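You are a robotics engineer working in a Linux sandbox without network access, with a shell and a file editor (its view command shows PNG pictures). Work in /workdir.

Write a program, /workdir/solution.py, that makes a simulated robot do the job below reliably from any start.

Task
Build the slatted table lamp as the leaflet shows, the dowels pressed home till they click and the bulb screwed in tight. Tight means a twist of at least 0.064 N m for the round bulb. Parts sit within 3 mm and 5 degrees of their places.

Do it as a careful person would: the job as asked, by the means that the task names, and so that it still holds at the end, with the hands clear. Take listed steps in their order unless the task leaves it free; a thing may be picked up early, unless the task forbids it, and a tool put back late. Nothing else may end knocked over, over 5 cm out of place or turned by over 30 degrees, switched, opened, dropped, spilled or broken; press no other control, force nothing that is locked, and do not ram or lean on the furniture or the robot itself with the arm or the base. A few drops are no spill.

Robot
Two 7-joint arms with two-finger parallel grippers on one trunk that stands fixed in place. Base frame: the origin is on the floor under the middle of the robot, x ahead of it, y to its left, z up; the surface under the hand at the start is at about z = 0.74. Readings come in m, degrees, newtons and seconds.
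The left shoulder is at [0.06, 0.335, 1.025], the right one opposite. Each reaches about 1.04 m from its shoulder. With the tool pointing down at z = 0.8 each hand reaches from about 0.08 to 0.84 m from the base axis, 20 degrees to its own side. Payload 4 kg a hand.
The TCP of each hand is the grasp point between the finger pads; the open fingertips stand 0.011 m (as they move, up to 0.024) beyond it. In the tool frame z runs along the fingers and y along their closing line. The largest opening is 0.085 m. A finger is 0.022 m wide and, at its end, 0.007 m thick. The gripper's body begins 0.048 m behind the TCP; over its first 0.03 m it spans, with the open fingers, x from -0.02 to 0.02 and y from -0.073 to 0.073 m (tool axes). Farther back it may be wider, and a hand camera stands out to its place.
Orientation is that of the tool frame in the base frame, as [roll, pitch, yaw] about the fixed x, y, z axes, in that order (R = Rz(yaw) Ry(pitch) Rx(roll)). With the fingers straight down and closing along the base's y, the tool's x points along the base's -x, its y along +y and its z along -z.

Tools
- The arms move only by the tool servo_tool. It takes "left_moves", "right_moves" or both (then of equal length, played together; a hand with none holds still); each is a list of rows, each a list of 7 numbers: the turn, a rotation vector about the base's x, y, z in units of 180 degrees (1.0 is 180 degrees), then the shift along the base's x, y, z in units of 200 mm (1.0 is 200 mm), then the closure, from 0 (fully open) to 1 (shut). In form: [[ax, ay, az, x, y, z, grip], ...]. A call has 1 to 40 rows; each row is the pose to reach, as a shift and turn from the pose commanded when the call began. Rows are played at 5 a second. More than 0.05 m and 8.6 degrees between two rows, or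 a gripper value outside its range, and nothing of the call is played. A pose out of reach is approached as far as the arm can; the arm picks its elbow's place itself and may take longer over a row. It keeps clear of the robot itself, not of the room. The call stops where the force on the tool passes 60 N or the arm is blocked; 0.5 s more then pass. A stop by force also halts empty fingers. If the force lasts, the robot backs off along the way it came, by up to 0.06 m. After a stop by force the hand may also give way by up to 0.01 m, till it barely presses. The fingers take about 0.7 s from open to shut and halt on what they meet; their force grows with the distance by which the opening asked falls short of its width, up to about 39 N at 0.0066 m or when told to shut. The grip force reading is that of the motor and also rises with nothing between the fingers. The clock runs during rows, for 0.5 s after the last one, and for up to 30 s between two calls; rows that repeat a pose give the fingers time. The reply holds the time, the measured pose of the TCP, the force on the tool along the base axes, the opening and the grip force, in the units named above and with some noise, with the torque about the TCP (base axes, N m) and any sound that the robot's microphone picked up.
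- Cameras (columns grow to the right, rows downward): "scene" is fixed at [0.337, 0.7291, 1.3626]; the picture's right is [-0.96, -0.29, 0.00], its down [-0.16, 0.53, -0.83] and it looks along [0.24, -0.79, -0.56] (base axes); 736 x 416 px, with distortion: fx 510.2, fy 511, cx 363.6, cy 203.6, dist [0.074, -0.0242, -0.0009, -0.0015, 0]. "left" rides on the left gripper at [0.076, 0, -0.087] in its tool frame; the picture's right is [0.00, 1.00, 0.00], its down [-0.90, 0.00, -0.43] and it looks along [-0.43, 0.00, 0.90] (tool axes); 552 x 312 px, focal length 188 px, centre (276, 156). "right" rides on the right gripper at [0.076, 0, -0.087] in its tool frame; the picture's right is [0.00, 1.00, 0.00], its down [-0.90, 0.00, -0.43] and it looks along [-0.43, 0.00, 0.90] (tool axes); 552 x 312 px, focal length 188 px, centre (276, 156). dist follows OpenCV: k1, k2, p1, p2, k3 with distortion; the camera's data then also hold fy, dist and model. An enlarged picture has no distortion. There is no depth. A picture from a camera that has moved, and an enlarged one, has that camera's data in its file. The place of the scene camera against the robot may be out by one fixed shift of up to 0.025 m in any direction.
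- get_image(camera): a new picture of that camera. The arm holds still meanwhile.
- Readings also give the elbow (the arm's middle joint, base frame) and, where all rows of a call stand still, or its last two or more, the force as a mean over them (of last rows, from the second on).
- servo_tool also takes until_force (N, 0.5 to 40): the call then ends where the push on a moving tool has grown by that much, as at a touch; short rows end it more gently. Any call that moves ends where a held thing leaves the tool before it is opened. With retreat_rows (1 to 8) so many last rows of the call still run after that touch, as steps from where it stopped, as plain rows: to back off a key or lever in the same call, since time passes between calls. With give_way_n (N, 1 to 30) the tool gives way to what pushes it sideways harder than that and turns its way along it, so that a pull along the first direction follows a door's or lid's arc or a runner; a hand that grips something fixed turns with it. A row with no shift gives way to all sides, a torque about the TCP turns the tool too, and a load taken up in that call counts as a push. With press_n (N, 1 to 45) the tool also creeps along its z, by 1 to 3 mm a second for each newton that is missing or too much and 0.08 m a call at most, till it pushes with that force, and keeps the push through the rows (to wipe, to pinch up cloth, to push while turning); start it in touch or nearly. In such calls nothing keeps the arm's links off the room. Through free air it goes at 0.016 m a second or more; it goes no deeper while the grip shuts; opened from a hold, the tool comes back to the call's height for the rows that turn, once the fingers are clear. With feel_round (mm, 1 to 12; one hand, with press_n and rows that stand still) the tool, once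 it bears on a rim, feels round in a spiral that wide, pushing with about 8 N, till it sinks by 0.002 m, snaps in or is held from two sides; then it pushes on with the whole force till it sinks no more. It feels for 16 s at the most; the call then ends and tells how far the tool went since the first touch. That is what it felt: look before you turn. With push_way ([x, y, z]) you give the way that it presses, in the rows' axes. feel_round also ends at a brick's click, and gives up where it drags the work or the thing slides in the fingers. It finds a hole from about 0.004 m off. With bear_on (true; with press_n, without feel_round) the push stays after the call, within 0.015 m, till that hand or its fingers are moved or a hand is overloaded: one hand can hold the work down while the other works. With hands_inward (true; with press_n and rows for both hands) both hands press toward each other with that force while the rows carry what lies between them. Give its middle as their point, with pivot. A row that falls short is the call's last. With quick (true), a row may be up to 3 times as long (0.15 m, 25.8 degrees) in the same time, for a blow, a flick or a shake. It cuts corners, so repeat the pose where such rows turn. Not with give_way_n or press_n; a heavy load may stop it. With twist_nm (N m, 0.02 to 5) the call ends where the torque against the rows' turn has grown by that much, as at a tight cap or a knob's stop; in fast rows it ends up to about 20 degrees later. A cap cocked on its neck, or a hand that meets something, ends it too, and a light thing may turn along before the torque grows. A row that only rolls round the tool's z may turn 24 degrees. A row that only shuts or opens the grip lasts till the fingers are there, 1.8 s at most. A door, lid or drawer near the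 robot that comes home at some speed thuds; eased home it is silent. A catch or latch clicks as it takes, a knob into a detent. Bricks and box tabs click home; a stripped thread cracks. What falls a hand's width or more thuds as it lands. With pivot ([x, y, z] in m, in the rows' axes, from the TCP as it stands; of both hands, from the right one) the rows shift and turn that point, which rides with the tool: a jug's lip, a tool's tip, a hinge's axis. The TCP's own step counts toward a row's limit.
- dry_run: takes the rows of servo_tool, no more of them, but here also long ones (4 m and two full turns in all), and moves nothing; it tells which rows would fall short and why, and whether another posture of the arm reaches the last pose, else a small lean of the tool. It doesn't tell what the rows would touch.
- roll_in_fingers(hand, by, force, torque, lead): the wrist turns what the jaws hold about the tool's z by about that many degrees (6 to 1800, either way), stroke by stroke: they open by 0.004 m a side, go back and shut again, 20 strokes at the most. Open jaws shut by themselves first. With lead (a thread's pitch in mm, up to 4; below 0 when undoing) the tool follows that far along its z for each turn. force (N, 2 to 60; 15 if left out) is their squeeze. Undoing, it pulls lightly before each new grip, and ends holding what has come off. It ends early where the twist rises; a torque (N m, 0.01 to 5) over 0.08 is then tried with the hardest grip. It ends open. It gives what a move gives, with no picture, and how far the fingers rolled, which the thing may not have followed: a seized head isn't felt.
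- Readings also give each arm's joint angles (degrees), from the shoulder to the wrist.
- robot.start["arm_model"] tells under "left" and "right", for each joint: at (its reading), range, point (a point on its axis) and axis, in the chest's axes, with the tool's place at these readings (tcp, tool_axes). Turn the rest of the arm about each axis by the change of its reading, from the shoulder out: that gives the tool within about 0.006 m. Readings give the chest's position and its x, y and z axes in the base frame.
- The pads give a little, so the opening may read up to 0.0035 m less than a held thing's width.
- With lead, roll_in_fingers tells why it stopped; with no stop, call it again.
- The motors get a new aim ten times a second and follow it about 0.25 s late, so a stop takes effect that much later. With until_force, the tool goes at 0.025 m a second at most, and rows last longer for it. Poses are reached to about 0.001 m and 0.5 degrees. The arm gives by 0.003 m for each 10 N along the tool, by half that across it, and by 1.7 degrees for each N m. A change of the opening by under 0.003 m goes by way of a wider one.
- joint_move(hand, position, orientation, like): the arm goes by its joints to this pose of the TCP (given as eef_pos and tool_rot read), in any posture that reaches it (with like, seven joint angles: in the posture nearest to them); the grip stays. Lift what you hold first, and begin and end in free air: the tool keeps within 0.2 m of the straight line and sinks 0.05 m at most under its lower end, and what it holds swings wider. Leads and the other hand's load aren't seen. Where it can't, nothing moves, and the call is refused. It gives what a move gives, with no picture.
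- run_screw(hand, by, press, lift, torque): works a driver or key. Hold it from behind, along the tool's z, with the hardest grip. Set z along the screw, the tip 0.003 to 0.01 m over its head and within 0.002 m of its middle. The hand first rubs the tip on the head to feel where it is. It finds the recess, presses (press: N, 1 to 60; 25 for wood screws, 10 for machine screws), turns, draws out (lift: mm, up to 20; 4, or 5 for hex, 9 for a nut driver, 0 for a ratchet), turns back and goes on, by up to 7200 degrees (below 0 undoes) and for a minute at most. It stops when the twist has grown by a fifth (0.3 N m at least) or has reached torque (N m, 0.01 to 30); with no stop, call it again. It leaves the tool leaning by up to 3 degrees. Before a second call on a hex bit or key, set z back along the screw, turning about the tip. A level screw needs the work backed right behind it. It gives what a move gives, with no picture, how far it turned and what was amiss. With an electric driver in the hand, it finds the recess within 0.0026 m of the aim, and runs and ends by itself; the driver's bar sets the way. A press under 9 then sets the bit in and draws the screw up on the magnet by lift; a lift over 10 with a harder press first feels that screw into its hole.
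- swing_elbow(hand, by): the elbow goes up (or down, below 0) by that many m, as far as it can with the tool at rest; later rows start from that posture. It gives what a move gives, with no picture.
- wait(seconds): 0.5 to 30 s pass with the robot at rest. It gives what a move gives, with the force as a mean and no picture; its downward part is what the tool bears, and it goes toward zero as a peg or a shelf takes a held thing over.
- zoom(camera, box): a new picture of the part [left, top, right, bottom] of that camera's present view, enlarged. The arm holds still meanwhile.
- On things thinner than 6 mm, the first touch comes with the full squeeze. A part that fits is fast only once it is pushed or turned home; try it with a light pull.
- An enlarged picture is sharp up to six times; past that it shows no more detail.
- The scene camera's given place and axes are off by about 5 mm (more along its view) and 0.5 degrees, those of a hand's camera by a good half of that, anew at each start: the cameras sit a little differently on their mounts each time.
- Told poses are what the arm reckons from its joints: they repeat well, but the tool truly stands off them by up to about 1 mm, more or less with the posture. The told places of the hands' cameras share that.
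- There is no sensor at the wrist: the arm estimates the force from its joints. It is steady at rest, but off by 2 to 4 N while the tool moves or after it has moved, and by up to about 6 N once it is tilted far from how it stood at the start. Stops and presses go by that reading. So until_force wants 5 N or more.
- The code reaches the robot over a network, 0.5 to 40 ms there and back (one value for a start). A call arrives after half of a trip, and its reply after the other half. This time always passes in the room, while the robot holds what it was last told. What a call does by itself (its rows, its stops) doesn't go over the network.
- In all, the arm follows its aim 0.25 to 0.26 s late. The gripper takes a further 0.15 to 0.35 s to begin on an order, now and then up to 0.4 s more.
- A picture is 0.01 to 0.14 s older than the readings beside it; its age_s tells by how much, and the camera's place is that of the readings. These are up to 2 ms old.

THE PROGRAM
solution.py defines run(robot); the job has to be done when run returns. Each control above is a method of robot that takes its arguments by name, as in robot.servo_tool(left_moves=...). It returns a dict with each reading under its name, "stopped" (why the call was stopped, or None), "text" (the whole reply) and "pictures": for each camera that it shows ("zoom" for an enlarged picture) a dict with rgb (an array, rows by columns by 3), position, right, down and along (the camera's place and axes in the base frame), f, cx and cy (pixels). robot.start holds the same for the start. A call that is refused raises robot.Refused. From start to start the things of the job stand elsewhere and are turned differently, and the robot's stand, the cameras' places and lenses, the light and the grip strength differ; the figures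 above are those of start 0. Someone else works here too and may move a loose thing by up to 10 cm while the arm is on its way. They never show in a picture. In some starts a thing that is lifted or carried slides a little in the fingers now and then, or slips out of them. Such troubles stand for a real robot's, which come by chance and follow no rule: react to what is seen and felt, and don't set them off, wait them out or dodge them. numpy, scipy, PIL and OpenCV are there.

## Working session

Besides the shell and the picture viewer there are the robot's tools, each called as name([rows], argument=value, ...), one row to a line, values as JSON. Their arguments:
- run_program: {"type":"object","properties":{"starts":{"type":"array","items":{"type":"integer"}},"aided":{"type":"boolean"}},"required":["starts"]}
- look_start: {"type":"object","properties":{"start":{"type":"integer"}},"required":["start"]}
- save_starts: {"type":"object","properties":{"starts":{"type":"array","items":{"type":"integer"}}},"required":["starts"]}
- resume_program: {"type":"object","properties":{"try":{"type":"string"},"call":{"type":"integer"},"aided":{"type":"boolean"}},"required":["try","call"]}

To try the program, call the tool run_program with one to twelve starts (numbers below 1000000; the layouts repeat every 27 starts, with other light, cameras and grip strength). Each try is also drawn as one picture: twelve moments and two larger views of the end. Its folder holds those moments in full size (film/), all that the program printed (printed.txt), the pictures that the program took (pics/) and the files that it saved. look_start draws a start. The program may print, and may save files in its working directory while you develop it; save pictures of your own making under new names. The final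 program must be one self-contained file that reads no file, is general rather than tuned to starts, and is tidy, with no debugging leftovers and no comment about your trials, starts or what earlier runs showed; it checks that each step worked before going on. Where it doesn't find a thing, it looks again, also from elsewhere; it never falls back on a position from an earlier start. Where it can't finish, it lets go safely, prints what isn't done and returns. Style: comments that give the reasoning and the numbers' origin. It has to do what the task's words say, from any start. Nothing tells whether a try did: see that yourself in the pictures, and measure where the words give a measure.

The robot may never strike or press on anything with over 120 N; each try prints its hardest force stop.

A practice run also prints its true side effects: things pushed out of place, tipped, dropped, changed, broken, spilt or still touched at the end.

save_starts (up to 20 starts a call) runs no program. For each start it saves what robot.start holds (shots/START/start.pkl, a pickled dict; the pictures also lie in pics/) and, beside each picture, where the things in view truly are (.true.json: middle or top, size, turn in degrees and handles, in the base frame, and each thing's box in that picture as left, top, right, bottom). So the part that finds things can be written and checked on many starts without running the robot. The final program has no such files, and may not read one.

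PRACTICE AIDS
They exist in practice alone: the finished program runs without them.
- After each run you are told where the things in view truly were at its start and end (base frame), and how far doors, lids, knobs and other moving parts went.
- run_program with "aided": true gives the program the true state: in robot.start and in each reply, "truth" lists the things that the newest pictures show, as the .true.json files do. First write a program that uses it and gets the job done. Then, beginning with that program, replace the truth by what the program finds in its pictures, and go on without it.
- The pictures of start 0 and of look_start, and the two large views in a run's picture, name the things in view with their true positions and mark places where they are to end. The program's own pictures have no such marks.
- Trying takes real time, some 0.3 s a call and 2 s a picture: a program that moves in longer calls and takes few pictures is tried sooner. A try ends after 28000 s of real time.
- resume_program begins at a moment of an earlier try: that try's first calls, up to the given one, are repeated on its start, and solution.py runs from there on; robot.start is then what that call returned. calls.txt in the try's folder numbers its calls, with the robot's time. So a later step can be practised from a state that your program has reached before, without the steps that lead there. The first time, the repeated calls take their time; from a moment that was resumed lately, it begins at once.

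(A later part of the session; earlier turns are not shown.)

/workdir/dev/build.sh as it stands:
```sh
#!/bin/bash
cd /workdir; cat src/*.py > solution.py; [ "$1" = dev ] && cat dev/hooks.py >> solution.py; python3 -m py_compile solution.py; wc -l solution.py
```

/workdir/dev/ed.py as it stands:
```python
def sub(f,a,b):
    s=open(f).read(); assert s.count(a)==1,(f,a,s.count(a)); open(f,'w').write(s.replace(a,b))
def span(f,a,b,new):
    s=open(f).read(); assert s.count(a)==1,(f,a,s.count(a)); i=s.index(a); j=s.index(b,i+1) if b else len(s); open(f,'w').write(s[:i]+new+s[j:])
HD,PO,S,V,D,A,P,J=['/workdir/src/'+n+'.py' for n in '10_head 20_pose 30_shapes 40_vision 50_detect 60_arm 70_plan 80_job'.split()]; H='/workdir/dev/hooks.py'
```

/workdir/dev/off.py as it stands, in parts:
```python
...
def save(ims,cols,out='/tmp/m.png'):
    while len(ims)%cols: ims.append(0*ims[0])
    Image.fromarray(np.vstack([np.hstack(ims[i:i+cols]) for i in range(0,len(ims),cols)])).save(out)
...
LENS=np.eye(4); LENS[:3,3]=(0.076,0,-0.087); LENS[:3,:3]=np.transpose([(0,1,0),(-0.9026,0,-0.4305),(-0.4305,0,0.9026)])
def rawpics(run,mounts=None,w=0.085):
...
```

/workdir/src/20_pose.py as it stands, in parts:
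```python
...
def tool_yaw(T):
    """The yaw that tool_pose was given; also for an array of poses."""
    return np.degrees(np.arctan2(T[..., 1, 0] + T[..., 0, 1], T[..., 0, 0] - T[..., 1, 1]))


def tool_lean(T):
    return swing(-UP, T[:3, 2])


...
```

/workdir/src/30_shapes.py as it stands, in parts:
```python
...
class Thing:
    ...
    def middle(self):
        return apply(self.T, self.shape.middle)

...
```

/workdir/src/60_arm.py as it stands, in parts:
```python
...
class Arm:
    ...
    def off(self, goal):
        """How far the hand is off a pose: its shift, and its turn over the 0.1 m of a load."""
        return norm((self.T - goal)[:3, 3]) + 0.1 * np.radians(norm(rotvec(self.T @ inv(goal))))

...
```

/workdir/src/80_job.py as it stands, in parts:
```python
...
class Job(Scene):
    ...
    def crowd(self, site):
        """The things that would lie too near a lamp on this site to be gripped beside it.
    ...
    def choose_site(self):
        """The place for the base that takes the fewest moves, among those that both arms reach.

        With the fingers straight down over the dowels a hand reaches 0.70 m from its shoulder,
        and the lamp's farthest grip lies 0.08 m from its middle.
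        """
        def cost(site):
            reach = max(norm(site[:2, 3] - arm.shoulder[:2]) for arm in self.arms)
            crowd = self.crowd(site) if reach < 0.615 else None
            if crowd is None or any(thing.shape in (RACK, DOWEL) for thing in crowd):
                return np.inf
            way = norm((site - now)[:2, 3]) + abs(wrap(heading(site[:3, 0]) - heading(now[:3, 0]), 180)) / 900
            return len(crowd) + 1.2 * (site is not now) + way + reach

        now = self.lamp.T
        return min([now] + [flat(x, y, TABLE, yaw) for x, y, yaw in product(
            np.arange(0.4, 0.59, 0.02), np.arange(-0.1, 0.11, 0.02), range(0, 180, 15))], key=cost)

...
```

run_program(starts=[14,15,16,17,18,19,20,21,22,23,24,25])

```text
start 14: the program ran to its end; ended at 1081 s after 503 calls; force stops 0; side effects: none; picture: runs/021_start14/film.png
truly, at the start (base frame, m): lamp base middle [0.633, -0.001, 0.768], turned -89.0 degrees; tube shade middle [0.422, 0.059, 0.792], turned -18.0 degrees; long slat middle [0.457, 0.317, 0.751], turned -88.0 degrees; long slat middle [0.603, 0.389, 0.751], turned -120.0 degrees; short slat middle [0.461, -0.049, 0.751], turned 52.0 degrees; short slat middle [0.522, -0.317, 0.751], turned 27.0 degrees; long slat middle [0.767, 0.027, 0.751], turned -115.0 degrees; long slat middle [0.684, 0.404, 0.751], turned -88.0 degrees; short slat middle [0.49, -0.181, 0.751], turned 126.0 degrees; short slat middle [0.769, -0.302, 0.751], turned 172.0 degrees; lamp frame middle [0.664, -0.187, 0.749], turned 2.0 degrees; beech dowel middle [0.77, 0.38, 0.811], turned 180.0 degrees; beech dowel middle [0.77, 0.34, 0.811], turned 180.0 degrees; beech dowel middle [0.77, 0.3, 0.811], turned 180.0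 degrees; beech dowel middle [0.77, 0.26, 0.811], turned 180.0 degrees; round bulb middle [0.675, 0.177, 0.776], turned 19.0 degrees
truly, at the end (base frame, m): lamp base middle [0.559, 0.021, 0.768], turned -90.0 degrees; tube shade middle [0.559, 0.022, 0.818], turned -6.0 degrees; long slat middle [0.605, 0.021, 0.777], turned -90.0 degrees; long slat middle [0.513, 0.021, 0.821], turned 90.0 degrees; short slat middle [0.56, -0.045, 0.843], turned 0.0 degrees; short slat middle [0.559, -0.045, 0.799], turned 0.0 degrees; long slat middle [0.513, 0.021, 0.777], turned -90.0 degrees; long slat middle [0.605, 0.021, 0.821], turned -90.0 degrees; lamp frame middle [0.559, 0.021, 0.863], turned -90.0 degrees; beech dowel middle [0.605, 0.087, 0.815], turned 150.0 degrees; beech dowel middle [0.513, 0.087, 0.815], turned 150.0 degrees; round bulb middle [0.559, 0.021, 0.811], turned -173.0 degrees; regulator bonnet middle [0.63, 0.585, 0.777], turned 180.0 degrees; regulator knob middle [0.63, 0.5, 0.752], turned 180.0 degrees; quick coupler middle [0.725, 0.565, 0.778], turned 180.0 degrees; quick coupler middle [0.725, 0.625, 0.778], turned 180.0 degrees
The lamp is built.

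start 15: the program ran to its end; ended at 909 s after 430 calls; force stops 0; side effects: none; picture: runs/021_start15/film.png
truly, at the start (base frame, m): lamp base middle [0.411, -0.061, 0.768], turned 86.0 degrees; tube shade middle [0.61, 0.09, 0.792], turned 141.0 degrees; long slat middle [0.518, 0.243, 0.751], turned -88.0 degrees; long slat middle [0.622, 0.303, 0.751], turned -67.0 degrees; short slat middle [0.454, 0.091, 0.751], turned 166.0 degrees; short slat middle [0.667, -0.488, 0.751], turned -124.0 degrees; long slat middle [0.431, 0.263, 0.751], turned 71.0 degrees; long slat middle [0.71, 0.268, 0.751], turned -98.0 degrees; short slat middle [0.622, -0.118, 0.751], turned 122.0 degrees; short slat middle [0.518, -0.381, 0.751], turned -40.0 degrees; lamp frame middle [0.685, -0.297, 0.749], turned -84.0 degrees; beech dowel middle [0.77, 0.33, 0.811], turned 180.0 degrees; beech dowel middle [0.77, 0.29, 0.811], turned 180.0 degrees; beech dowel middle [0.77, 0.25, 0.811], turned 180.0 degrees; beech dowel middle [0.77, 0.21, 0.811], turned 180.0 degrees; round bulb middle [0.77, 0.043, 0.776], turned -32.0 degrees
truly, at the end (base frame, m): lamp base middle [0.411, -0.061, 0.768], turned 85.0 degrees; tube shade middle [0.411, -0.062, 0.818], turned 121.0 degrees; long slat middle [0.457, -0.065, 0.777], turned -95.0 degrees; long slat middle [0.458, -0.065, 0.821], turned -95.0 degrees; short slat middle [0.406, -0.127, 0.799], turned 175.0 degrees; short slat middle [0.417, 0.005, 0.843], turned 175.0 degrees; long slat middle [0.366, -0.058, 0.777], turned 85.0 degrees; long slat middle [0.366, -0.057, 0.821], turned -95.0 degrees; short slat middle [0.417, 0.005, 0.799], turned -5.0 degrees; short slat middle [0.407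, -0.126, 0.843], turned -5.0 degrees; lamp frame middle [0.412, -0.06, 0.863], turned -95.0 degrees; beech dowel middle [0.371, 0.009, 0.815], turned 130.0 degrees; beech dowel middle [0.463, 0.002, 0.815], turned 130.0 degrees; beech dowel middle [0.36, -0.123, 0.815], turned 116.0 degrees; beech dowel middle [0.452, -0.13, 0.815], turned 130.0 degrees; round bulb middle [0.411, -0.061, 0.811], turned 117.0 degrees
The lamp is built.

start 16: the program ran to its end; ended at 1101 s after 504 calls; force stops 0; side effects: none; picture: runs/021_start16/film.png
truly, at the start (base frame, m): lamp base middle [0.428, -0.125, 0.768], turned 46.0 degrees; tube shade middle [0.565, 0.054, 0.792], turned 97.0 degrees; long slat middle [0.438, 0.174, 0.751], turned -63.0 degrees; long slat middle [0.575, 0.195, 0.751], turned -106.0 degrees; short slat middle [0.629, -0.117, 0.751], turned 1.0 degrees; short slat middle [0.459, -0.326, 0.751], turned 174.0 degrees; long slat middle [0.665, 0.075, 0.751], turned 92.0 degrees; long slat middle [0.659, 0.291, 0.751], turned 88.0 degrees; short slat middle [0.599, -0.245, 0.751], turned -106.0 degrees; short slat middle [0.638, -0.472, 0.751], turned -33.0 degrees; lamp frame middle [0.801, -0.377, 0.749], turned 176.0 degrees; beech dowel middle [0.77, 0.33, 0.811], turned 180.0 degrees; beech dowel middle [0.77, 0.29, 0.811], turned 180.0 degrees; beech dowel middle [0.77, 0.25, 0.811], turned 180.0 degrees; beech dowel middle [0.77, 0.21, 0.811], turned 180.0 degrees; round bulb middle [0.743, 0.428, 0.776], turned -166.0 degrees
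truly, at the end (base frame, m): lamp base middle [0.428, -0.125, 0.768], turned 46.0 degrees; tube shade middle [0.428, -0.125, 0.818], turned 84.0 degrees; long slat middle [0.461, -0.156, 0.777], turned -134.0 degrees; long slat middle [0.461, -0.156, 0.821], turned -134.0 degrees; short slat middle [0.382, -0.172, 0.843], turned 136.0 degrees; short slat middle [0.382, -0.172, 0.799], turned -44.0 degrees; long slat middle [0.394, -0.093, 0.777], turned 46.0 degrees; long slat middle [0.394, -0.093, 0.821], turned 46.0 degrees; short slat middle [0.473, -0.077, 0.799], turned -44.0 degrees; short slat middle [0.474, -0.077, 0.843], turned 136.0 degrees; lamp frame middle [0.428, -0.124, 0.863], turned -134.0 degrees; beech dowel middle [0.44, -0.045, 0.815], turned 136.0 degrees; beech dowel middle [0.507, -0.109, 0.815], turned 136.0 degrees; beech dowel middle [0.349, -0.14, 0.815], turned 121.0 degrees; beech dowel middle [0.415, -0.204, 0.815], turned 121.0 degrees; round bulb middle [0.428, -0.125, 0.811], turned -41.0 degrees
Trying again: the long slat is not where it was.
Trying again: the hand met something on its way to the short slat.
Trying again: the hand met something on its way to the frame.
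Trying again: the hand met something on its way to the frame.
The lamp is built.

start 17: the program ran to its end; ended at 1032 s after 474 calls; force stops 0; side effects: none; picture: runs/021_start17/film.png
truly, at the start (base frame, m): lamp base middle [0.439, -0.03, 0.768], turned 129.0 degrees; tube shade middle [0.639, 0.026, 0.792], turned 130.0 degrees; long slat middle [0.563, 0.299, 0.751], turned 103.0 degrees; long slat middle [0.436, 0.138, 0.751], turned -162.0 degrees; short slat middle [0.432, -0.189, 0.751], turned 178.0 degrees; short slat middle [0.761, -0.11, 0.751], turned 85.0 degrees; long slat middle [0.723, 0.253, 0.751], turned -87.0 degrees; long slat middle [0.907, 0.291, 0.751], turned -10.0 degrees; short slat middle [0.675, -0.487, 0.751], turned -50.0 degrees; short slat middle [0.364, -0.319, 0.751], turned 43.0 degrees; lamp frame middle [0.699, -0.329, 0.749], turned -87.0 degrees; beech dowel middle [0.77, 0.33, 0.811], turned -180.0 degrees; beech dowel middle [0.77, 0.29, 0.811], turned -180.0 degrees; beech dowel middle [0.77, 0.25, 0.811], turned -180.0 degrees; beech dowel middle [0.77, 0.21, 0.811], turned -180.0 degrees; round bulb middle [0.698, 0.119, 0.776], turned -59.0 degrees
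truly, at the end (base frame, m): lamp base middle [0.442, -0.019, 0.768], turned 105.0 degrees; tube shade middle [0.442, -0.018, 0.818], turned 115.0 degrees; long slat middle [0.486, -0.007, 0.777], turned 105.0 degrees; long slat middle [0.397, -0.031, 0.777], turned 105.0 degrees; short slat middle [0.425, 0.045, 0.799], turned -165.0 degrees; short slat middle [0.425, 0.045, 0.843], turned 15.0 degrees; long slat middle [0.486, -0.007, 0.821], turned 105.0 degrees; long slat middle [0.397, -0.031, 0.821], turned -75.0 degrees; short slat middle [0.458, -0.082, 0.843], turned 15.0 degrees; short slat middle [0.459, -0.082, 0.799], turned 15.0 degrees; lamp frame middle [0.442, -0.018, 0.863], turned -75.0 degrees; beech dowel middle [0.469, 0.057, 0.815], turned 150.0 degrees; beech dowel middle [0.38, 0.033, 0.815], turned 135.0 degrees; round bulb middle [0.442, -0.019, 0.811], turned 110.0 degrees; regulator bonnet middle [0.63, 0.535, 0.777], turned 180.0 degrees; regulator knob middle [0.63, 0.45, 0.752], turned -180.0 degrees
The lamp is built.

start 18: the program ran to its end; ended at 1066 s after 500 calls; force stops 0; side effects: none; picture: runs/021_start18/film.png
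truly, at the start (base frame, m): lamp base middle [0.476, -0.123, 0.768], turned 14.0 degrees; tube shade middle [0.622, 0.084, 0.792], turned -85.0 degrees; long slat middle [0.452, 0.06, 0.751], turned 16.0 degrees; long slat middle [0.305, 0.133, 0.751], turned 90.0 degrees; short slat middle [0.726, 0.068, 0.751], turned -38.0 degrees; short slat middle [0.713, -0.128, 0.751], turned 16.0 degrees; long slat middle [0.526, 0.223, 0.751], turned 26.0 degrees; long slat middle [0.674, 0.247, 0.751], turned -98.0 degrees; short slat middle [0.498, -0.3, 0.751], turned -25.0 degrees; short slat middle [0.506, -0.431, 0.751], turned 173.0 degrees; lamp frame middle [0.736, -0.367, 0.749], turned 91.0 degrees; beech dowel middle [0.77, 0.33, 0.811], turned 180.0 degrees; beech dowel middle [0.77, 0.29, 0.811], turned 180.0 degrees; beech dowel middle [0.77, 0.25, 0.811], turned 180.0 degrees; beech dowel middle [0.77, 0.21, 0.811], turned 180.0 degrees; round bulb middle [0.965, 0.362, 0.776], turned 72.0 degrees
truly, at the end (base frame, m): lamp base middle [0.44, -0.08, 0.768], turned 15.0 degrees; tube shade middle [0.439, -0.08, 0.818], turned -115.0 degrees; long slat middle [0.451, -0.124, 0.777], turned 15.0 degrees; long slat middle [0.428, -0.036, 0.777], turned -165.0 degrees; short slat middle [0.376, -0.096, 0.843], turned -75.0 degrees; short slat middle [0.503, -0.063, 0.799], turned 105.0 degrees; long slat middle [0.452, -0.124, 0.821], turned 15.0 degrees; long slat middle [0.428, -0.035, 0.821], turned 15.0 degrees; short slat middle [0.376, -0.097, 0.799], turned 105.0 degrees; short slat middle [0.504, -0.062, 0.843], turned -75.0 degrees; lamp frame middle [0.441, -0.079, 0.863], turned -165.0 degrees; beech dowel middle [0.492, -0.018, 0.815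], turned 135.0 degrees; beech dowel middle [0.515, -0.107, 0.815], turned 135.0 degrees; beech dowel middle [0.364, -0.052, 0.815], turned 120.0 degrees; beech dowel middle [0.388, -0.141, 0.815], turned 121.0 degrees; round bulb middle [0.44, -0.08, 0.811], turned 166.0 degrees
The lamp is built.

start 19: the program ran to its end; ended at 1132 s after 535 calls; force stops 0; side effects: none; picture: runs/021_start19/film.png
truly, at the start (base frame, m): lamp base middle [0.561, 0.103, 0.768], turned -100.0 degrees; tube shade middle [0.697, 0.049, 0.792], turned 28.0 degrees; long slat middle [0.541, 0.356, 0.751], turned -105.0 degrees; long slat middle [0.408, 0.267, 0.751], turned 98.0 degrees; short slat middle [0.622, -0.184, 0.751], turned -69.0 degrees; short slat middle [0.383, -0.013, 0.751], turned -80.0 degrees; long slat middle [0.632, 0.344, 0.751], turned -93.0 degrees; long slat middle [0.701, 0.313, 0.751], turned 85.0 degrees; short slat middle [0.495, -0.094, 0.751], turned 96.0 degrees; short slat middle [0.458, -0.282, 0.751], turned -151.0 degrees; lamp frame middle [0.766, -0.354, 0.749], turned -15.0 degrees; beech dowel middle [0.77, 0.38, 0.811], turned -180.0 degrees; beech dowel middle [0.77, 0.34, 0.811], turned -180.0 degrees; beech dowel middle [0.77, 0.3, 0.811], turned -180.0 degrees; beech dowel middle [0.77, 0.26, 0.811], turned -180.0 degrees; round bulb middle [0.89, 0.294, 0.776], turned -50.0 degrees
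truly, at the end (base frame, m): lamp base middle [0.521, 0.06, 0.768], turned -91.0 degrees; tube shade middle [0.52, 0.06, 0.818], turned 26.0 degrees; long slat middle [0.475, 0.061, 0.777], turned -91.0 degrees; long slat middle [0.567, 0.06, 0.777], turned 89.0 degrees; short slat middle [0.522, 0.127, 0.799], turned 179.0 degrees; short slat middle [0.521, -0.005, 0.799], turned 0.0 degrees; long slat middle [0.567, 0.06, 0.821], turned -90.0 degrees; long slat middle [0.475, 0.061, 0.821], turned 90.0 degrees; short slat middle [0.522, 0.126, 0.843], turned 0.0 degrees; short slat middle [0.521, -0.006, 0.843], turned 180.0 degrees; lamp frame middle [0.521, 0.06, 0.863], turned -90.0 degrees; beech dowel middle [0.476, 0.127, 0.815], turned 149.0 degrees; beech dowel middle [0.568, 0.126, 0.815], turned 134.0 degrees; beech dowel middle [0.475, -0.005, 0.815], turned 134.0 degrees; beech dowel middle [0.567, -0.006, 0.815], turned 149.0 degrees; round bulb middle [0.521, 0.06, 0.811], turned 87.0 degrees
Trying again: the fingers missed the short slat.
Trying again: something has been moved.
The lamp is built.

start 20: the program ran to its end; ended at 998 s after 471 calls; force stops 0; side effects: none; picture: runs/021_start20/film.png
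truly, at the start (base frame, m): lamp base middle [0.603, 0.062, 0.768], turned -85.0 degrees; tube shade middle [0.424, 0.165, 0.792], turned 21.0 degrees; long slat middle [0.357, 0.316, 0.751], turned 49.0 degrees; long slat middle [0.752, 0.109, 0.751], turned -69.0 degrees; short slat middle [0.673, -0.38, 0.751], turned 156.0 degrees; short slat middle [0.464, 0.024, 0.751], turned 64.0 degrees; long slat middle [0.609, 0.316, 0.751], turned -90.0 degrees; long slat middle [0.534, 0.336, 0.751], turned -115.0 degrees; short slat middle [0.445, -0.203, 0.751], turned 179.0 degrees; short slat middle [0.636, -0.135, 0.751], turned -84.0 degrees; lamp frame middle [0.738, -0.231, 0.749], turned -88.0 degrees; beech dowel middle [0.77, 0.43, 0.811], turned -180.0 degrees; beech dowel middle [0.77, 0.39, 0.811], turned -180.0 degrees; beech dowel middle [0.77, 0.35, 0.811], turned -180.0 degrees; beech dowel middle [0.77, 0.31, 0.811], turned -180.0 degrees; round bulb middle [0.689, 0.235, 0.776], turned -114.0 degrees
truly, at the end (base frame, m): lamp base middle [0.501, 0.001, 0.768], turned -90.0 degrees; tube shade middle [0.501, 0.002, 0.818], turned 6.0 degrees; long slat middle [0.547, 0.001, 0.821], turned -90.0 degrees; long slat middle [0.455, 0.001, 0.777], turned -90.0 degrees; short slat middle [0.5, -0.064, 0.843], turned 180.0 degrees; short slat middle [0.502, 0.067, 0.843], turned 0.0 degrees; long slat middle [0.547, 0.001, 0.777], turned -90.0 degrees; long slat middle [0.455, 0.002, 0.821], turned 90.0 degrees; short slat middle [0.501, -0.065, 0.799], turned 180.0 degrees; short slat middle [0.502, 0.067, 0.799], turned 180.0 degrees; lamp frame middle [0.501, 0.002, 0.863], turned -90.0 degrees; beech dowel middle [0.546, -0.065, 0.815],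 turned 120.0 degrees; beech dowel middle [0.454, -0.064, 0.815], turned 120.0 degrees; beech dowel middle [0.548, 0.067, 0.815], turned 134.0 degrees; beech dowel middle [0.456, 0.068, 0.815], turned 149.0 degrees; round bulb middle [0.501, 0.001, 0.811], turned 39.0 degrees
The lamp is built.

start 21: the program ran to its end; ended at 1104 s after 516 calls; force stops 0; side effects: none; picture: runs/021_start21/film.png
truly, at the start (base frame, m): lamp base middle [0.613, 0.055, 0.768], turned -95.0 degrees; tube shade middle [0.753, 0.143, 0.792], turned 148.0 degrees; long slat middle [0.612, 0.236, 0.751], turned 1.0 degrees; long slat middle [0.566, 0.359, 0.751], turned -101.0 degrees; short slat middle [0.537, -0.095, 0.751], turned -25.0 degrees; short slat middle [0.456, -0.349, 0.751], turned -31.0 degrees; long slat middle [0.645, 0.369, 0.751], turned -102.0 degrees; long slat middle [0.464, 0.139, 0.751], turned 78.0 degrees; short slat middle [0.569, -0.192, 0.751], turned -18.0 degrees; short slat middle [0.617, -0.392, 0.751], turned -51.0 degrees; lamp frame middle [0.721, -0.19, 0.749], turned -85.0 degrees; beech dowel middle [0.77, 0.43, 0.811], turned 180.0 degrees; beech dowel middle [0.77, 0.39, 0.811], turned 180.0 degrees; beech dowel middle [0.77, 0.35, 0.811], turned 180.0 degrees; beech dowel middle [0.77, 0.31, 0.811], turned 180.0 degrees; round bulb middle [0.725, -0.03, 0.776], turned -91.0 degrees
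truly, at the end (base frame, m): lamp base middle [0.56, 0.0, 0.768], turned -120.0 degrees; tube shade middle [0.56, 0.0, 0.818], turned 133.0 degrees; long slat middle [0.52, 0.023, 0.777], turned -120.0 degrees; long slat middle [0.599, -0.023, 0.821], turned -120.0 degrees; short slat middle [0.527, -0.056, 0.843], turned -31.0 degrees; short slat middle [0.593, 0.057, 0.799], turned -31.0 degrees; long slat middle [0.52, 0.023, 0.821], turned -121.0 degrees; long slat middle [0.599, -0.023, 0.777], turned 60.0 degrees; short slat middle [0.526, -0.057, 0.799], turned -30.0 degrees; short slat middle [0.594, 0.057, 0.843], turned -30.0 degrees; lamp frame middle [0.56, 0.001, 0.863], turned -121.0 degrees; beech dowel middle [0.554, 0.081, 0.815], turned 135.0 degrees; beech dowel middle [0.633, 0.034, 0.815], turned 135.0 degrees; beech dowel middle [0.487, -0.033, 0.815], turned 119.0 degrees; beech dowel middle [0.566, -0.08, 0.815], turned 135.0 degrees; round bulb middle [0.56, 0.0, 0.811], turned 108.0 degrees
The lamp is built.

start 22: the program ran to its end; ended at 1082 s after 494 calls; force stops 0; side effects: none; picture: runs/021_start22/film.png
truly, at the start (base frame, m): lamp base middle [0.691, -0.017, 0.768], turned 57.0 degrees; tube shade middle [0.565, 0.245, 0.792], turned 166.0 degrees; long slat middle [0.641, 0.223, 0.751], turned -100.0 degrees; long slat middle [0.42, 0.048, 0.751], turned 82.0 degrees; short slat middle [0.499, -0.074, 0.751], turned -170.0 degrees; short slat middle [0.483, -0.219, 0.751], turned -99.0 degrees; long slat middle [0.449, 0.228, 0.751], turned 72.0 degrees; long slat middle [0.718, 0.312, 0.751], turned -80.0 degrees; short slat middle [0.593, -0.241, 0.751], turned -140.0 degrees;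 short slat middle [0.473, -0.379, 0.751], turned 126.0 degrees; lamp frame middle [0.759, -0.391, 0.749], turned 14.0 degrees; beech dowel middle [0.77, 0.33, 0.811], turned 180.0 degrees; beech dowel middle [0.77, 0.29, 0.811], turned 180.0 degrees; beech dowel middle [0.77, 0.25, 0.811], turned 180.0 degrees; beech dowel middle [0.77, 0.21, 0.811], turned 180.0 degrees; round bulb middle [0.911, 0.227, 0.776], turned 76.0 degrees
truly, at the end (base frame, m): lamp base middle [0.56, -0.021, 0.768], turned 60.0 degrees; tube shade middle [0.56, -0.022, 0.818], turned 136.0 degrees; long slat middle [0.521, 0.002, 0.777], turned -120.0 degrees; long slat middle [0.6, -0.044, 0.777], turned 60.0 degrees; short slat middle [0.527, -0.078, 0.843], turned 150.0 degrees; short slat middle [0.527, -0.078, 0.799], turned 150.0 degrees; long slat middle [0.6, -0.044, 0.821], turned 60.0 degrees; long slat middle [0.52, 0.002, 0.821], turned 60.0 degrees; short slat middle [0.593, 0.036, 0.799], turned 150.0 degrees; short slat middle [0.593, 0.036, 0.843], turned 150.0 degrees; lamp frame middle [0.56, -0.021, 0.863], turned 60.0 degrees; beech dowel middle [0.553, 0.059, 0.815], turned 150.0 degrees; beech dowel middle [0.633, 0.013, 0.815], turned 149.0 degrees; round bulb middle [0.56, -0.021, 0.811], turned -146.0 degrees; regulator bonnet middle [0.63, 0.535, 0.777], turned 180.0 degrees; regulator knob middle [0.63, 0.45, 0.752], turned 180.0 degrees
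The lamp is built.

start 23: the program ran to its end; ended at 242 s after 104 calls; force stops 0; side effects: none; picture: runs/021_start23/film.png
truly, at the start (base frame, m): lamp base middle [0.394, -0.184, 0.768], turned 162.0 degrees; tube shade middle [0.505, 0.121, 0.792], turned 86.0 degrees; long slat middle [0.333, 0.316, 0.751], turned -114.0 degrees; long slat middle [0.517, 0.325, 0.751], turned 53.0 degrees; short slat middle [0.573, -0.057, 0.751], turned -50.0 degrees; short slat middle [0.782, -0.113, 0.751], turned 79.0 degrees; long slat middle [0.645, 0.093, 0.751], turned 146.0 degrees; long slat middle [0.652, 0.249, 0.751], turned -92.0 degrees; short slat middle [0.711, -0.103, 0.751], turned -96.0 degrees; short slat middle [0.426, -0.367, 0.751], turned 179.0 degrees; lamp frame middle [0.761, -0.36, 0.749], turned -160.0 degrees; beech dowel middle [0.77, 0.38, 0.811], turned 180.0 degrees; beech dowel middle [0.77, 0.34, 0.811], turned 180.0 degrees; beech dowel middle [0.77, 0.3, 0.811], turned 180.0 degrees; beech dowel middle [0.77, 0.26, 0.811], turned 180.0 degrees; round bulb middle [0.495, 0.204, 0.776], turned 153.0 degrees
truly, at the end (base frame, m): lamp base middle [0.394, -0.184, 0.768], turned 162.0 degrees; tube shade middle [0.505, 0.121, 0.792], turned 86.0 degrees; long slat middle [0.333, 0.316, 0.751], turned -114.0 degrees; long slat middle [0.517, 0.325, 0.751], turned 53.0 degrees; short slat middle [0.573, -0.057, 0.751], turned -50.0 degrees; short slat middle [0.782, -0.113, 0.751], turned 79.0 degrees; long slat middle [0.645, 0.093, 0.751], turned 146.0 degrees; long slat middle [0.652, 0.249, 0.751], turned -92.0 degrees; short slat middle [0.711, -0.103, 0.751], turned -96.0 degrees; short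 slat middle [0.426, -0.367, 0.751], turned 179.0 degrees; lamp frame middle [0.761, -0.36, 0.749], turned -160.0 degrees; beech dowel middle [0.77, 0.38, 0.811], turned 180.0 degrees; beech dowel middle [0.77, 0.34, 0.811], turned 180.0 degrees; beech dowel middle [0.346, -0.121, 0.815], turned 114.0 degrees; beech dowel middle [0.318, -0.209, 0.815], turned 114.0 degrees; regulator bonnet middle [0.63, 0.585, 0.777], turned 180.0 degrees
Stopped: there is no way to grip the dowel. Not fitted: dowel, dowel, bulb, tube shade, long slat, long slat, short slat, short slat, long slat, long slat, short slat, short slat, frame.

start 24: the program ran to its end; ended at 1077 s after 491 calls; force stops 0; side effects: none; picture: runs/021_start24/film.png
truly, at the start (base frame, m): lamp base middle [0.637, -0.066, 0.768], turned 49.0 degrees; tube shade middle [0.58, 0.098, 0.792], turned -2.0 degrees; long slat middle [0.458, 0.11, 0.751], turned -74.0 degrees; long slat middle [0.419, 0.311, 0.751], turned 110.0 degrees; short slat middle [0.595, -0.219, 0.751], turned 14.0 degrees; short slat middle [0.625, -0.294, 0.751], turned -173.0 degrees; long slat middle [0.662, 0.313, 0.751], turned 120.0 degrees; long slat middle [0.555, 0.229, 0.751], turned 93.0 degrees; short slat middle [0.45, -0.083, 0.751], turned -97.0 degrees; short slat middle [0.568, -0.509, 0.751], turned -86.0 degrees; lamp frame middle [0.844, -0.384, 0.749], turned 45.0 degrees; beech dowel middle [0.77, 0.33, 0.811], turned -180.0 degrees; beech dowel middle [0.77, 0.29, 0.811], turned -180.0 degrees; beech dowel middle [0.77, 0.25, 0.811], turned -180.0 degrees; beech dowel middle [0.77, 0.21, 0.811], turned -180.0 degrees; round bulb middle [0.731, 0.107, 0.776], turned 94.0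 degrees
truly, at the end (base frame, m): lamp base middle [0.5, -0.079, 0.768], turned 14.0 degrees; tube shade middle [0.499, -0.08, 0.818], turned -18.0 degrees; long slat middle [0.511, -0.124, 0.777], turned -166.0 degrees; long slat middle [0.511, -0.124, 0.821], turned 14.0 degrees; short slat middle [0.436, -0.096, 0.799], turned 104.0 degrees; short slat middle [0.436, -0.096, 0.843], turned -76.0 degrees; long slat middle [0.489, -0.035, 0.821], turned -166.0 degrees; long slat middle [0.488, -0.035, 0.777], turned -166.0 degrees; short slat middle [0.564, -0.063, 0.799], turned -76.0 degrees; short slat middle [0.563, -0.063, 0.843], turned 104.0 degrees; lamp frame middle [0.5, -0.079, 0.863], turned -166.0 degrees; beech dowel middle [0.552, -0.018, 0.815], turned 134.0 degrees; beech dowel middle [0.575, -0.108, 0.815], turned 134.0 degrees; beech dowel middle [0.424, -0.051, 0.815], turned 135.0 degrees; round bulb middle [0.5, -0.079, 0.811], turned -112.0 degrees; regulator bonnet middle [0.63, 0.535, 0.777], turned 180.0 degrees
Trying again: the base is not where it was.
The lamp is built.

start 25: the program ran to its end; ended at 1010 s after 484 calls; force stops 0; side effects: none; picture: runs/021_start25/film.png
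truly, at the start (base frame, m): lamp base middle [0.59, 0.011, 0.768], turned -84.0 degrees; tube shade middle [0.56, 0.175, 0.792], turned 5.0 degrees; long slat middle [0.399, 0.048, 0.751], turned -116.0 degrees; long slat middle [0.491, 0.308, 0.751], turned -76.0 degrees; short slat middle [0.438, -0.209, 0.751], turned 75.0 degrees; short slat middle [0.559, -0.209, 0.751], turned 152.0 degrees; long slat middle [0.651, 0.295, 0.751], turned -74.0 degrees; long slat middle [0.75, 0.471, 0.751], turned -6.0 degrees; short slat middle [0.587, -0.332, 0.751], turned -22.0 degrees; short slat middle [0.421, -0.388, 0.751], turned -94.0 degrees; lamp frame middle [0.733, -0.23, 0.749], turned -90.0 degrees; beech dowel middle [0.77, 0.38, 0.811], turned 180.0 degrees; beech dowel middle [0.77, 0.34, 0.811], turned 180.0 degrees; beech dowel middle [0.77, 0.3, 0.811], turned 180.0 degrees; beech dowel middle [0.77, 0.26, 0.811], turned 180.0 degrees; round bulb middle [0.76, 0.006, 0.776], turned 76.0 degrees
truly, at the end (base frame, m): lamp base middle [0.559, 0.001, 0.768], turned -95.0 degrees; tube shade middle [0.559, 0.001, 0.818], turned 0.0 degrees; long slat middle [0.513, 0.005, 0.777], turned -95.0 degrees; long slat middle [0.513, 0.005, 0.821], turned -95.0 degrees; short slat middle [0.553, -0.065, 0.799], turned -5.0 degrees; short slat middle [0.565, 0.067, 0.799], turned 175.0 degrees; long slat middle [0.605, -0.004, 0.777], turned -95.0 degrees; long slat middle [0.605, -0.004, 0.821], turned -95.0 degrees; short slat middle [0.565, 0.067, 0.843], turned -5.0 degrees; short slat middle [0.554, -0.065, 0.843], turned 175.0 degrees; lamp frame middle [0.56, 0.001, 0.863], turned -95.0 degrees; beech dowel middle [0.599, -0.069, 0.815], turned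 113.0 degrees; beech dowel middle [0.507, -0.061, 0.815], turned 129.0 degrees; beech dowel middle [0.611, 0.062, 0.815], turned 145.0 degrees; beech dowel middle [0.52, 0.071, 0.815], turned 145.0 degrees; round bulb middle [0.559, 0.001, 0.811], turned -121.0 degrees
Trying again: the long slat slipped out of the fingers.
The lamp is built.
```

```bash
cd /workdir && cat /tmp/p.py; ls shots | tr '\n' ' '; ls runs/021_start23; sed -n 1,3p runs/021_start16/calls.txt | cut -c1-300
```

```text
exec(open('/workdir/dev/off.py').read())
W=pickle.load(open('/tmp/worlds.pkl','rb')); SH={s.name:s for s in (BASE,RACK,FRAME,TUBE,BULB,DOWEL,LONG,SHORT)}
class R: start=pickle.load(open('/workdir/shots/0/start.pkl','rb'))
def desc(p):
    a=p.thing.T@p.grasp.hand; b=p.goal@inv(p.grasp.held)
    return f"{p.arm.name[0]}{p.thing.name[:2]}{norm(tool_lean(a)):.0f}/{norm(tool_lean(b)):.0f}"+('T' if p.spare<0.01 else '')
class J(Job):
    def pick(s,p): s.p=p; s.log.append(desc(p))
    def put_down(s,g): s.p.thing.T=g; s.log[-1]='MOVE:'+s.log[-1]
    def insert(s,step,seat,md):
        d=least_drop(s.lamp.T@seat@inv(s.p.grasp.held),s.p.grasp.width,s.others(s.p.thing),md)
        if d: s.log[-1]+=f"d{d*1000:.0f}"
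        s.p.thing.T=s.p.goal; s.lose(s.p.thing); s.fast=True
    def inspect(s,step): return 0
    def use(s,arm):
        class A:
            def __getattr__(a,n): return lambda *x,**k: True
        for n in ('travel','fingers','feel','glide'): setattr(arm,n,lambda *x,**k: True)
        s.log.append('SHOVE'); return arm
    def measure(s,t): pass
    def lose(s,t):
        if sys._getframe(1).f_code.co_name!='shove': Job.lose(s,t)
for s in (range(27,39) if len(sys.argv)<2 else map(int,sys.argv[1:])):
    t0=time.time(); j=J(R); j.log=[]; j.things=[Thing(SH[n],T) for n,T in W[s][0]]; j.clutter=W[s][1]; j.missing=[]
    try:
        j.persist(j.place_base)
        while j.done<15: j.persist(j.advance)
    except Unfinished as e: j.log.append('FAIL '+str(e))
    print(s,round(time.time()-t0),j.lamp.T[:2,3].round(2),' '.join(j.log))
0 1 10 11 12 13 2 3 4 5 6 7 8 9 calls.txt
film
film.png
pics
printed.txt
solution.py
1 8.6 s servo_tool
2 16.1 s joint_move
3 24.4 s servo_tool
```

save_starts(starts=[14,15,16,17,18,19,20,21,22,23,24,25])

```text
shots/14: start.pkl, pics/000_scene.true.json, pics/000_right.true.json, pics/000_left.true.json
shots/15: start.pkl, pics/000_scene.true.json, pics/000_right.true.json, pics/000_left.true.json
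shots/16: start.pkl, pics/000_scene.true.json, pics/000_right.true.json, pics/000_left.true.json
shots/17: start.pkl, pics/000_scene.true.json, pics/000_right.true.json, pics/000_left.true.json
shots/18: start.pkl, pics/000_scene.true.json, pics/000_right.true.json, pics/000_left.true.json
shots/19: start.pkl, pics/000_scene.true.json, pics/000_right.true.json, pics/000_left.true.json
shots/20: start.pkl, pics/000_scene.true.json, pics/000_right.true.json, pics/000_left.true.json
shots/21: start.pkl, pics/000_scene.true.json, pics/000_right.true.json, pics/000_left.true.json
shots/22: start.pkl, pics/000_scene.true.json, pics/000_right.true.json, pics/000_left.true.json
shots/23: start.pkl, pics/000_scene.true.json, pics/000_right.true.json, pics/000_left.true.json
shots/24: start.pkl, pics/000_scene.true.json, pics/000_right.true.json, pics/000_left.true.json
shots/25: start.pkl, pics/000_scene.true.json, pics/000_right.true.json, pics/000_left.true.json
```

View /workdir/runs/021_start23/film.png

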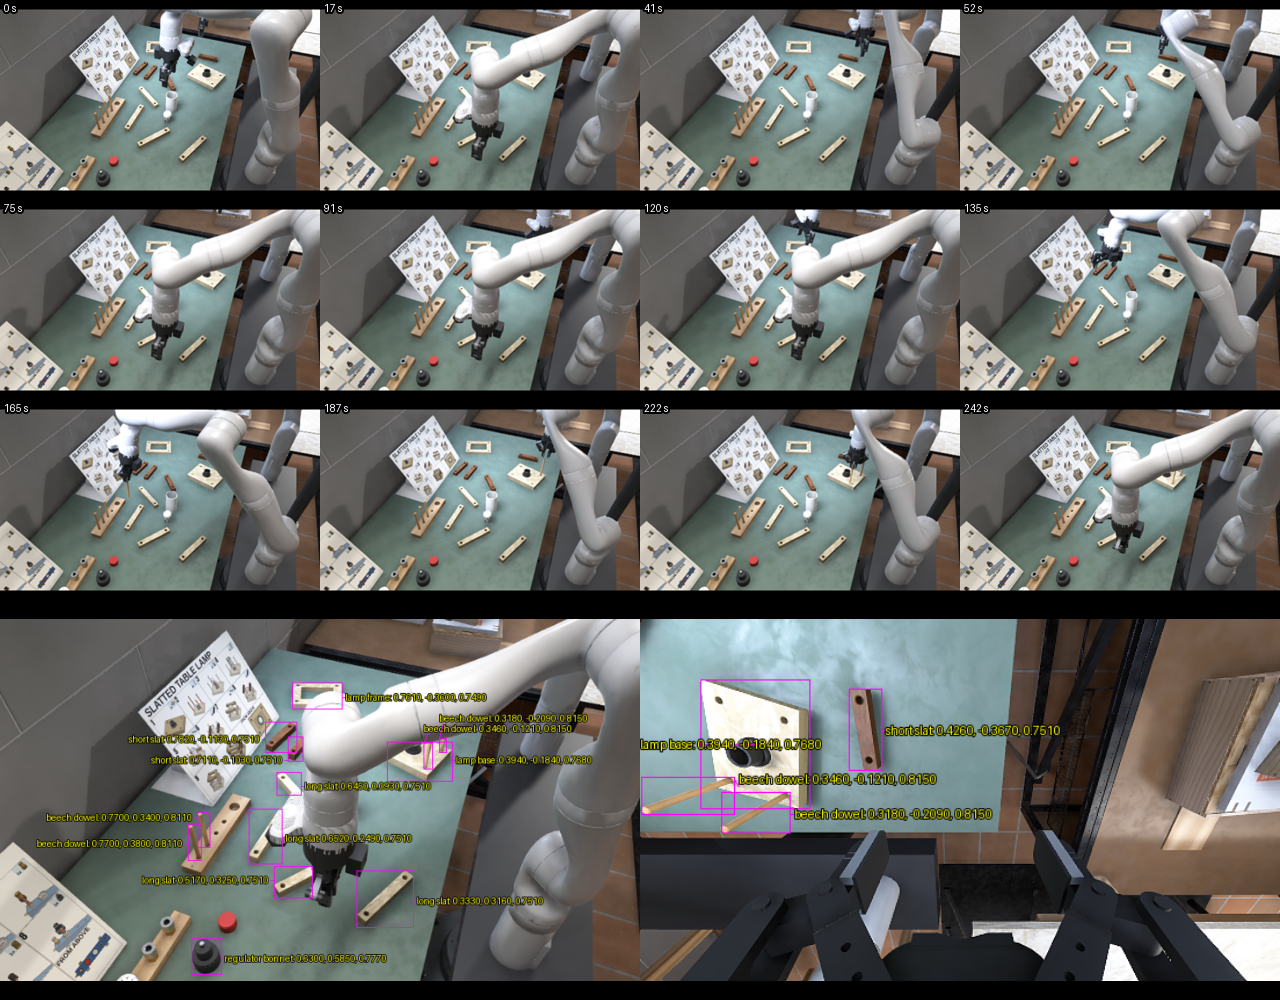

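```bash
cd /workdir && cat > /tmp/e4.py <<'E'
exec(open('/workdir/dev/ed.py').read())
sub(J,'''        With the fingers straight down over the dowels a hand reaches 0.70 m from its shoulder,
        and the lamp's farthest grip lies 0.08 m from its middle.
''','''        With the fingers straight down over the dowels a hand reaches 0.70 m from its shoulder,
        and 0.225 m past the robot's middle. The lamp's farthest grip lies 0.08 m from its centre.
''')
sub(J,"crowd = self.crowd(site) if reach < 0.615 else None","crowd = self.crowd(site) if reach < 0.615 and abs(site[1, 3]) < 0.135 else None")
E
python3 /tmp/e4.py && bash dev/build.sh dev
```

```text
2095 solution.py
```

run_program(starts=[16,23], aided=true)

```text
start 16: the program ran to its end; ended at 1017 s after 453 calls; force stops 0; side effects: none; picture: runs/023_start16/film.png
truly, at the start (base frame, m): lamp base middle [0.428, -0.125, 0.768], turned 46.0 degrees; tube shade middle [0.565, 0.054, 0.792], turned 97.0 degrees; long slat middle [0.438, 0.174, 0.751], turned -63.0 degrees; long slat middle [0.575, 0.195, 0.751], turned -106.0 degrees; short slat middle [0.629, -0.117, 0.751], turned 1.0 degrees; short slat middle [0.459, -0.326, 0.751], turned 174.0 degrees; long slat middle [0.665, 0.075, 0.751], turned 92.0 degrees; long slat middle [0.659, 0.291, 0.751], turned 88.0 degrees; short slat middle [0.599, -0.245, 0.751], turned -106.0 degrees; short slat middle [0.638, -0.472, 0.751], turned -33.0 degrees; lamp frame middle [0.801, -0.377, 0.749], turned 176.0 degrees; beech dowel middle [0.77, 0.33, 0.811], turned 180.0 degrees; beech dowel middle [0.77, 0.29, 0.811], turned 180.0 degrees; beech dowel middle [0.77, 0.25, 0.811], turned 180.0 degrees; beech dowel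 middle [0.77, 0.21, 0.811], turned 180.0 degrees; round bulb middle [0.743, 0.428, 0.776], turned -166.0 degrees
truly, at the end (base frame, m): lamp base middle [0.428, -0.124, 0.768], turned 46.0 degrees; tube shade middle [0.427, -0.124, 0.818], turned 83.0 degrees; long slat middle [0.461, -0.156, 0.777], turned -134.0 degrees; long slat middle [0.461, -0.156, 0.821], turned -134.0 degrees; short slat middle [0.383, -0.171, 0.843], turned 136.0 degrees; short slat middle [0.382, -0.172, 0.799], turned -44.0 degrees; long slat middle [0.394, -0.093, 0.777], turned 46.0 degrees; long slat middle [0.395, -0.093, 0.821], turned 46.0 degrees; short slat middle [0.474, -0.077, 0.799], turned -44.0 degrees; short slat middle [0.474, -0.076, 0.843], turned 136.0 degrees; lamp frame middle [0.429, -0.124, 0.863], turned -134.0 degrees; beech dowel middle [0.441, -0.045, 0.815], turned 135.0 degrees; beech dowel middle [0.507, -0.108, 0.815], turned 136.0 degrees; beech dowel middle [0.349, -0.14, 0.815], turned 121.0 degrees; beech dowel middle [0.416, -0.204, 0.815], turned 121.0 degrees; round bulb middle [0.428, -0.124, 0.811], turned -41.0 degrees
The lamp is built.
calls 453 pics 111 t 1017 real 982 cpu 31

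start 23: the program ran to its end; ended at 1046 s after 492 calls; force stops 0; side effects: none; picture: runs/023_start23/film.png
truly, at the start (base frame, m): lamp base middle [0.394, -0.184, 0.768], turned 162.0 degrees; tube shade middle [0.505, 0.121, 0.792], turned 86.0 degrees; long slat middle [0.333, 0.316, 0.751], turned -114.0 degrees; long slat middle [0.517, 0.325, 0.751], turned 53.0 degrees; short slat middle [0.573, -0.057, 0.751], turned -50.0 degrees; short slat middle [0.782, -0.113, 0.751], turned 79.0 degrees; long slat middle [0.645, 0.093, 0.751], turned 146.0 degrees; long slat middle [0.652, 0.249, 0.751], turned -92.0 degrees; short slat middle [0.711, -0.103, 0.751], turned -96.0 degrees; short slat middle [0.426, -0.367, 0.751], turned 179.0 degrees; lamp frame middle [0.761, -0.36, 0.749], turned -160.0 degrees; beech dowel middle [0.77, 0.38, 0.811], turned 180.0 degrees; beech dowel middle [0.77, 0.34, 0.811], turned 180.0 degrees; beech dowel middle [0.77, 0.3, 0.811], turned 180.0 degrees; beech dowel middle [0.77, 0.26, 0.811], turned 180.0 degrees; round bulb middle [0.495, 0.204, 0.776], turned 153.0 degrees
truly, at the end (base frame, m): lamp base middle [0.402, -0.101, 0.768], turned 150.0 degrees; tube shade middle [0.401, -0.101, 0.818], turned 52.0 degrees; long slat middle [0.425, -0.062, 0.777], turned 150.0 degrees; long slat middle [0.426, -0.062, 0.821], turned -31.0 degrees; short slat middle [0.345, -0.067, 0.799], turned -120.0 degrees; short slat middle [0.459, -0.135, 0.843], turned 59.0 degrees; long slat middle [0.379, -0.141, 0.777], turned 150.0 degrees; long slat middle [0.379, -0.141, 0.821], turned -30.0 degrees; short slat middle [0.345, -0.067, 0.843], turned -120.0 degrees; short slat middle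 [0.459, -0.134, 0.799], turned -121.0 degrees; lamp frame middle [0.402, -0.102, 0.863], turned -30.0 degrees; beech dowel middle [0.482, -0.095, 0.815], turned 119.0 degrees; beech dowel middle [0.436, -0.174, 0.815], turned 119.0 degrees; beech dowel middle [0.368, -0.028, 0.815], turned 134.0 degrees; beech dowel middle [0.322, -0.107, 0.815], turned 119.0 degrees; round bulb middle [0.402, -0.101, 0.811], turned -68.0 degrees
Trying again: the dowel lies otherwise than planned for.
The lamp is built.
calls 492 pics 121 t 1046 real 973 cpu 38
```

```bash
cd /workdir && cat > /tmp/b4.py <<'E'
exec(open('/workdir/dev/off.py').read())
P=rawpics('021_start16')
for p in P[-36:]:
    T=p.told@inv(LENS); print(os.path.basename(p.file),(T[:3,3]*1000).round(),round(tool_yaw(T)),tool_lean(T).round())
E
python3 /tmp/b4.py; ls runs/021_start16/pics | tail -30 | tr '\n' ' '; tail -62 runs/021_start16/calls.txt | awk '{printf "%s:%s:%s ",$1,$2,substr($4,1,2)}'
```

```text
009_left.json [ 419.  331. 1023.] 0 [-0. -0.  0.]
012_left.json [ 653.  331. 1002.] 0 [  0. -20.   0.]
014_left.json [ 653.   21. 1002.] 0 [  0. -20.   0.]
017_left.json [ 419.   21. 1024.] 0 [ 0. -0.  0.]
033_right.json [ 419. -169. 1023.] 0 [ 0.  0. -0.]
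036_right.json [ 652. -168. 1002.] 0 [ -0. -20.   0.]
038_right.json [ 651. -479. 1002.] 0 [  0. -20.   0.]
041_right.json [ 418. -478. 1024.] 0 [ 0.  0. -0.]
055_right.json [ 630. -116.  910.] 1 [ 0.  0. -0.]
067_right.json [ 401. -459.  927.] 0 [-0.  0.  0.]
081_left.json [753. 217. 969.] -15 [ -2. -10.   0.]
109_left.json [753. 257. 969.] -15 [-3. -9.  0.]
140_left.json [753. 296. 969.] -15 [-2. -9.  0.]
167_left.json [753. 336. 968.] -15 [-2. -9.  0.]
195_left.json [745. 430. 925.] -15 [ 0. -0.  0.]
244_right.json [567.  56. 935.] 60 [ 0.  0. -0.]
269_right.json [416. 225. 918.] 117 [-0.  0.  0.]
279_left.json [ 414.  177. 1033.] 0 [-0. -0.  0.]
282_right.json [465. 195. 923.] 113 [-0.  0.  0.]
323_left.json [668.  22. 925.] -88 [ 0. -0.  0.]
349_right.json [ 460. -324.  924.] -6 [-0.  0.  0.]
374_right.json [ 601. -243.  923.] 75 [ 0.  0. -0.]
399_left.json [565. 156. 925.] -106 [ 0.  0. -0.]
424_left.json [659. 250. 924.] -92 [ 0.  0. -0.]
448_right.json [ 400. -460.  923.] 0 [ 0.  0. -0.]
471_right.json [ 637. -470.  923.] -33 [ 0.  0. -0.]
479_right.json [ 638. -471.  923.] -33 [ 0. -0.  0.]
505_right.json [ 732. -371.  923.] 86 [ 0. -0.  0.]
511_right.json [ 733. -371.  922.] 86 [ 0.  0. -0.]
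518_right.json [ 733. -373.  922.] -94 [-0. -0.  0.]
481_zoom.json 481_zoom.png 483_zoom.json 483_zoom.png 492_zoom.json 492_zoom.png 494_zoom.json 494_zoom.png 503_zoom.json 503_zoom.png 505_right.json 505_right.png 507_zoom.json 507_zoom.png 511_right.json 511_right.png 513_zoom.json 513_zoom.png 518_right.json 518_right.png 520_zoom.json 520_zoom.png 525_zoom.json 525_zoom.png 533_zoom.json 533_zoom.png 535_zoom.json 535_zoom.png 542_zoom.json 542_zoom.png 443:994.3:se 444:994.3:zo 445:995.8:se 446:996.9:se 447:999.2:se 448:1003.0:se 449:1004.5:se 450:1006.0:se 451:1007.4:se 452:1008.7:se 453:1008.7:zo 454:1013.2:se 455:1013.2:ge 456:1014.8:se 457:1014.8:zo 458:1018.5:se 459:1019.8:se 460:1021.4:se 461:1021.4:ge 462:1022.6:se 463:1022.6:zo 464:1025.5:se 465:1026.8:se 466:1028.1:se 467:1036.7:se 468:1036.7:ge 469:1037.9:se 470:1037.9:zo 471:1043.1:se 472:1044.2:se 473:1045.4:se 474:1045.4:zo 475:1048.6:se 476:1049.7:se 477:1051.5:se 478:1053.0:se 479:1055.1:se 480:1056.9:se 481:1060.6:se 482:1060.6:zo 483:1062.4:se 484:1062.5:zo 485:1064.1:se 486:1066.5:se 487:1068.8:se 488:1070.5:se 489:1072.1:se 490:1077.0:se 491:1077.0:zo 492:1079.1:se 493:1080.8:se 494:1082.8:se 495:1084.8:se 496:1086.1:se 497:1087.6:se 498:1089.7:se 499:1090.9:se 500:1092.8:se 501:1094.8:se 502:1096.1:se 503:1097.5:se 504:1101.3:se 
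```

```bash
cd /workdir && python3 - <<'E'
from PIL import Image
import numpy as np
ims=[np.array(Image.open(f'runs/021_start16/pics/{n}.png').convert('RGB').resize((552,312))) for n in ('471_right','479_right','505_right','511_right')]
Image.fromarray(np.vstack([np.hstack(ims[:2]),np.hstack(ims[2:])])).save('/tmp/m.png')
E
cat > /tmp/ft.py <<'E'
import re,glob,numpy as np
# force readings at the end of free feel moves in picks
F=[]
for d in sorted(glob.glob('runs/019_*')+glob.glob('runs/02[03]_*')):
    L=open(d+'/log.txt').read().splitlines()
    n=sum('hand met' in l for l in L); v=[]
    for l in L:
        m=re.search(r'\. [lr]\d+ \[.*F \[(.*?)\] w',l)
        if m: v.append(np.linalg.norm(np.array(m[1].split(),float)))
    print(d[5:],n,np.percentile(v,[50,90]).round(1),end='; ')
E
python3 /tmp/ft.py
```

```text
019_start138 0 [1.9 2.9]; 019_start175 0 [1.1 2.1]; 019_start191 0 [1.7 2.8]; 019_start192 0 [1.7 2.9]; 019_start193 0 [1.6 2.7]; 019_start194 0 [1.8 2.7]; 019_start195 0 [1.8 3.1]; 019_start196 0 [2.1 3.1]; 019_start197 0 [2. 3.]; 019_start198 0 [2.  3.2]; 019_start199 0 [2.  3.3]; 019_start200 0 [2.  3.1]; 020_start194 0 [1.7 2.8]; 020_start201 0 [1.4 2.3]; 020_start202 0 [1.5 2.4]; 020_start216 1 [1.8 2.8]; 020_start217 0 [1.3 2.2]; 020_start218 0 [1.3 2.1]; 020_start219 0 [1.4 2.3]; 020_start220 0 [1.6 2.7]; 020_start221 0 [1.7 3.1]; 020_start222 0 [1.9 2.8]; 020_start223 1 [1.7 2.6]; 020_start224 0 [1.9 3.2]; 023_start16 0 [2.6 3.9]; 023_start23 0 [2.  2.8]; 
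```

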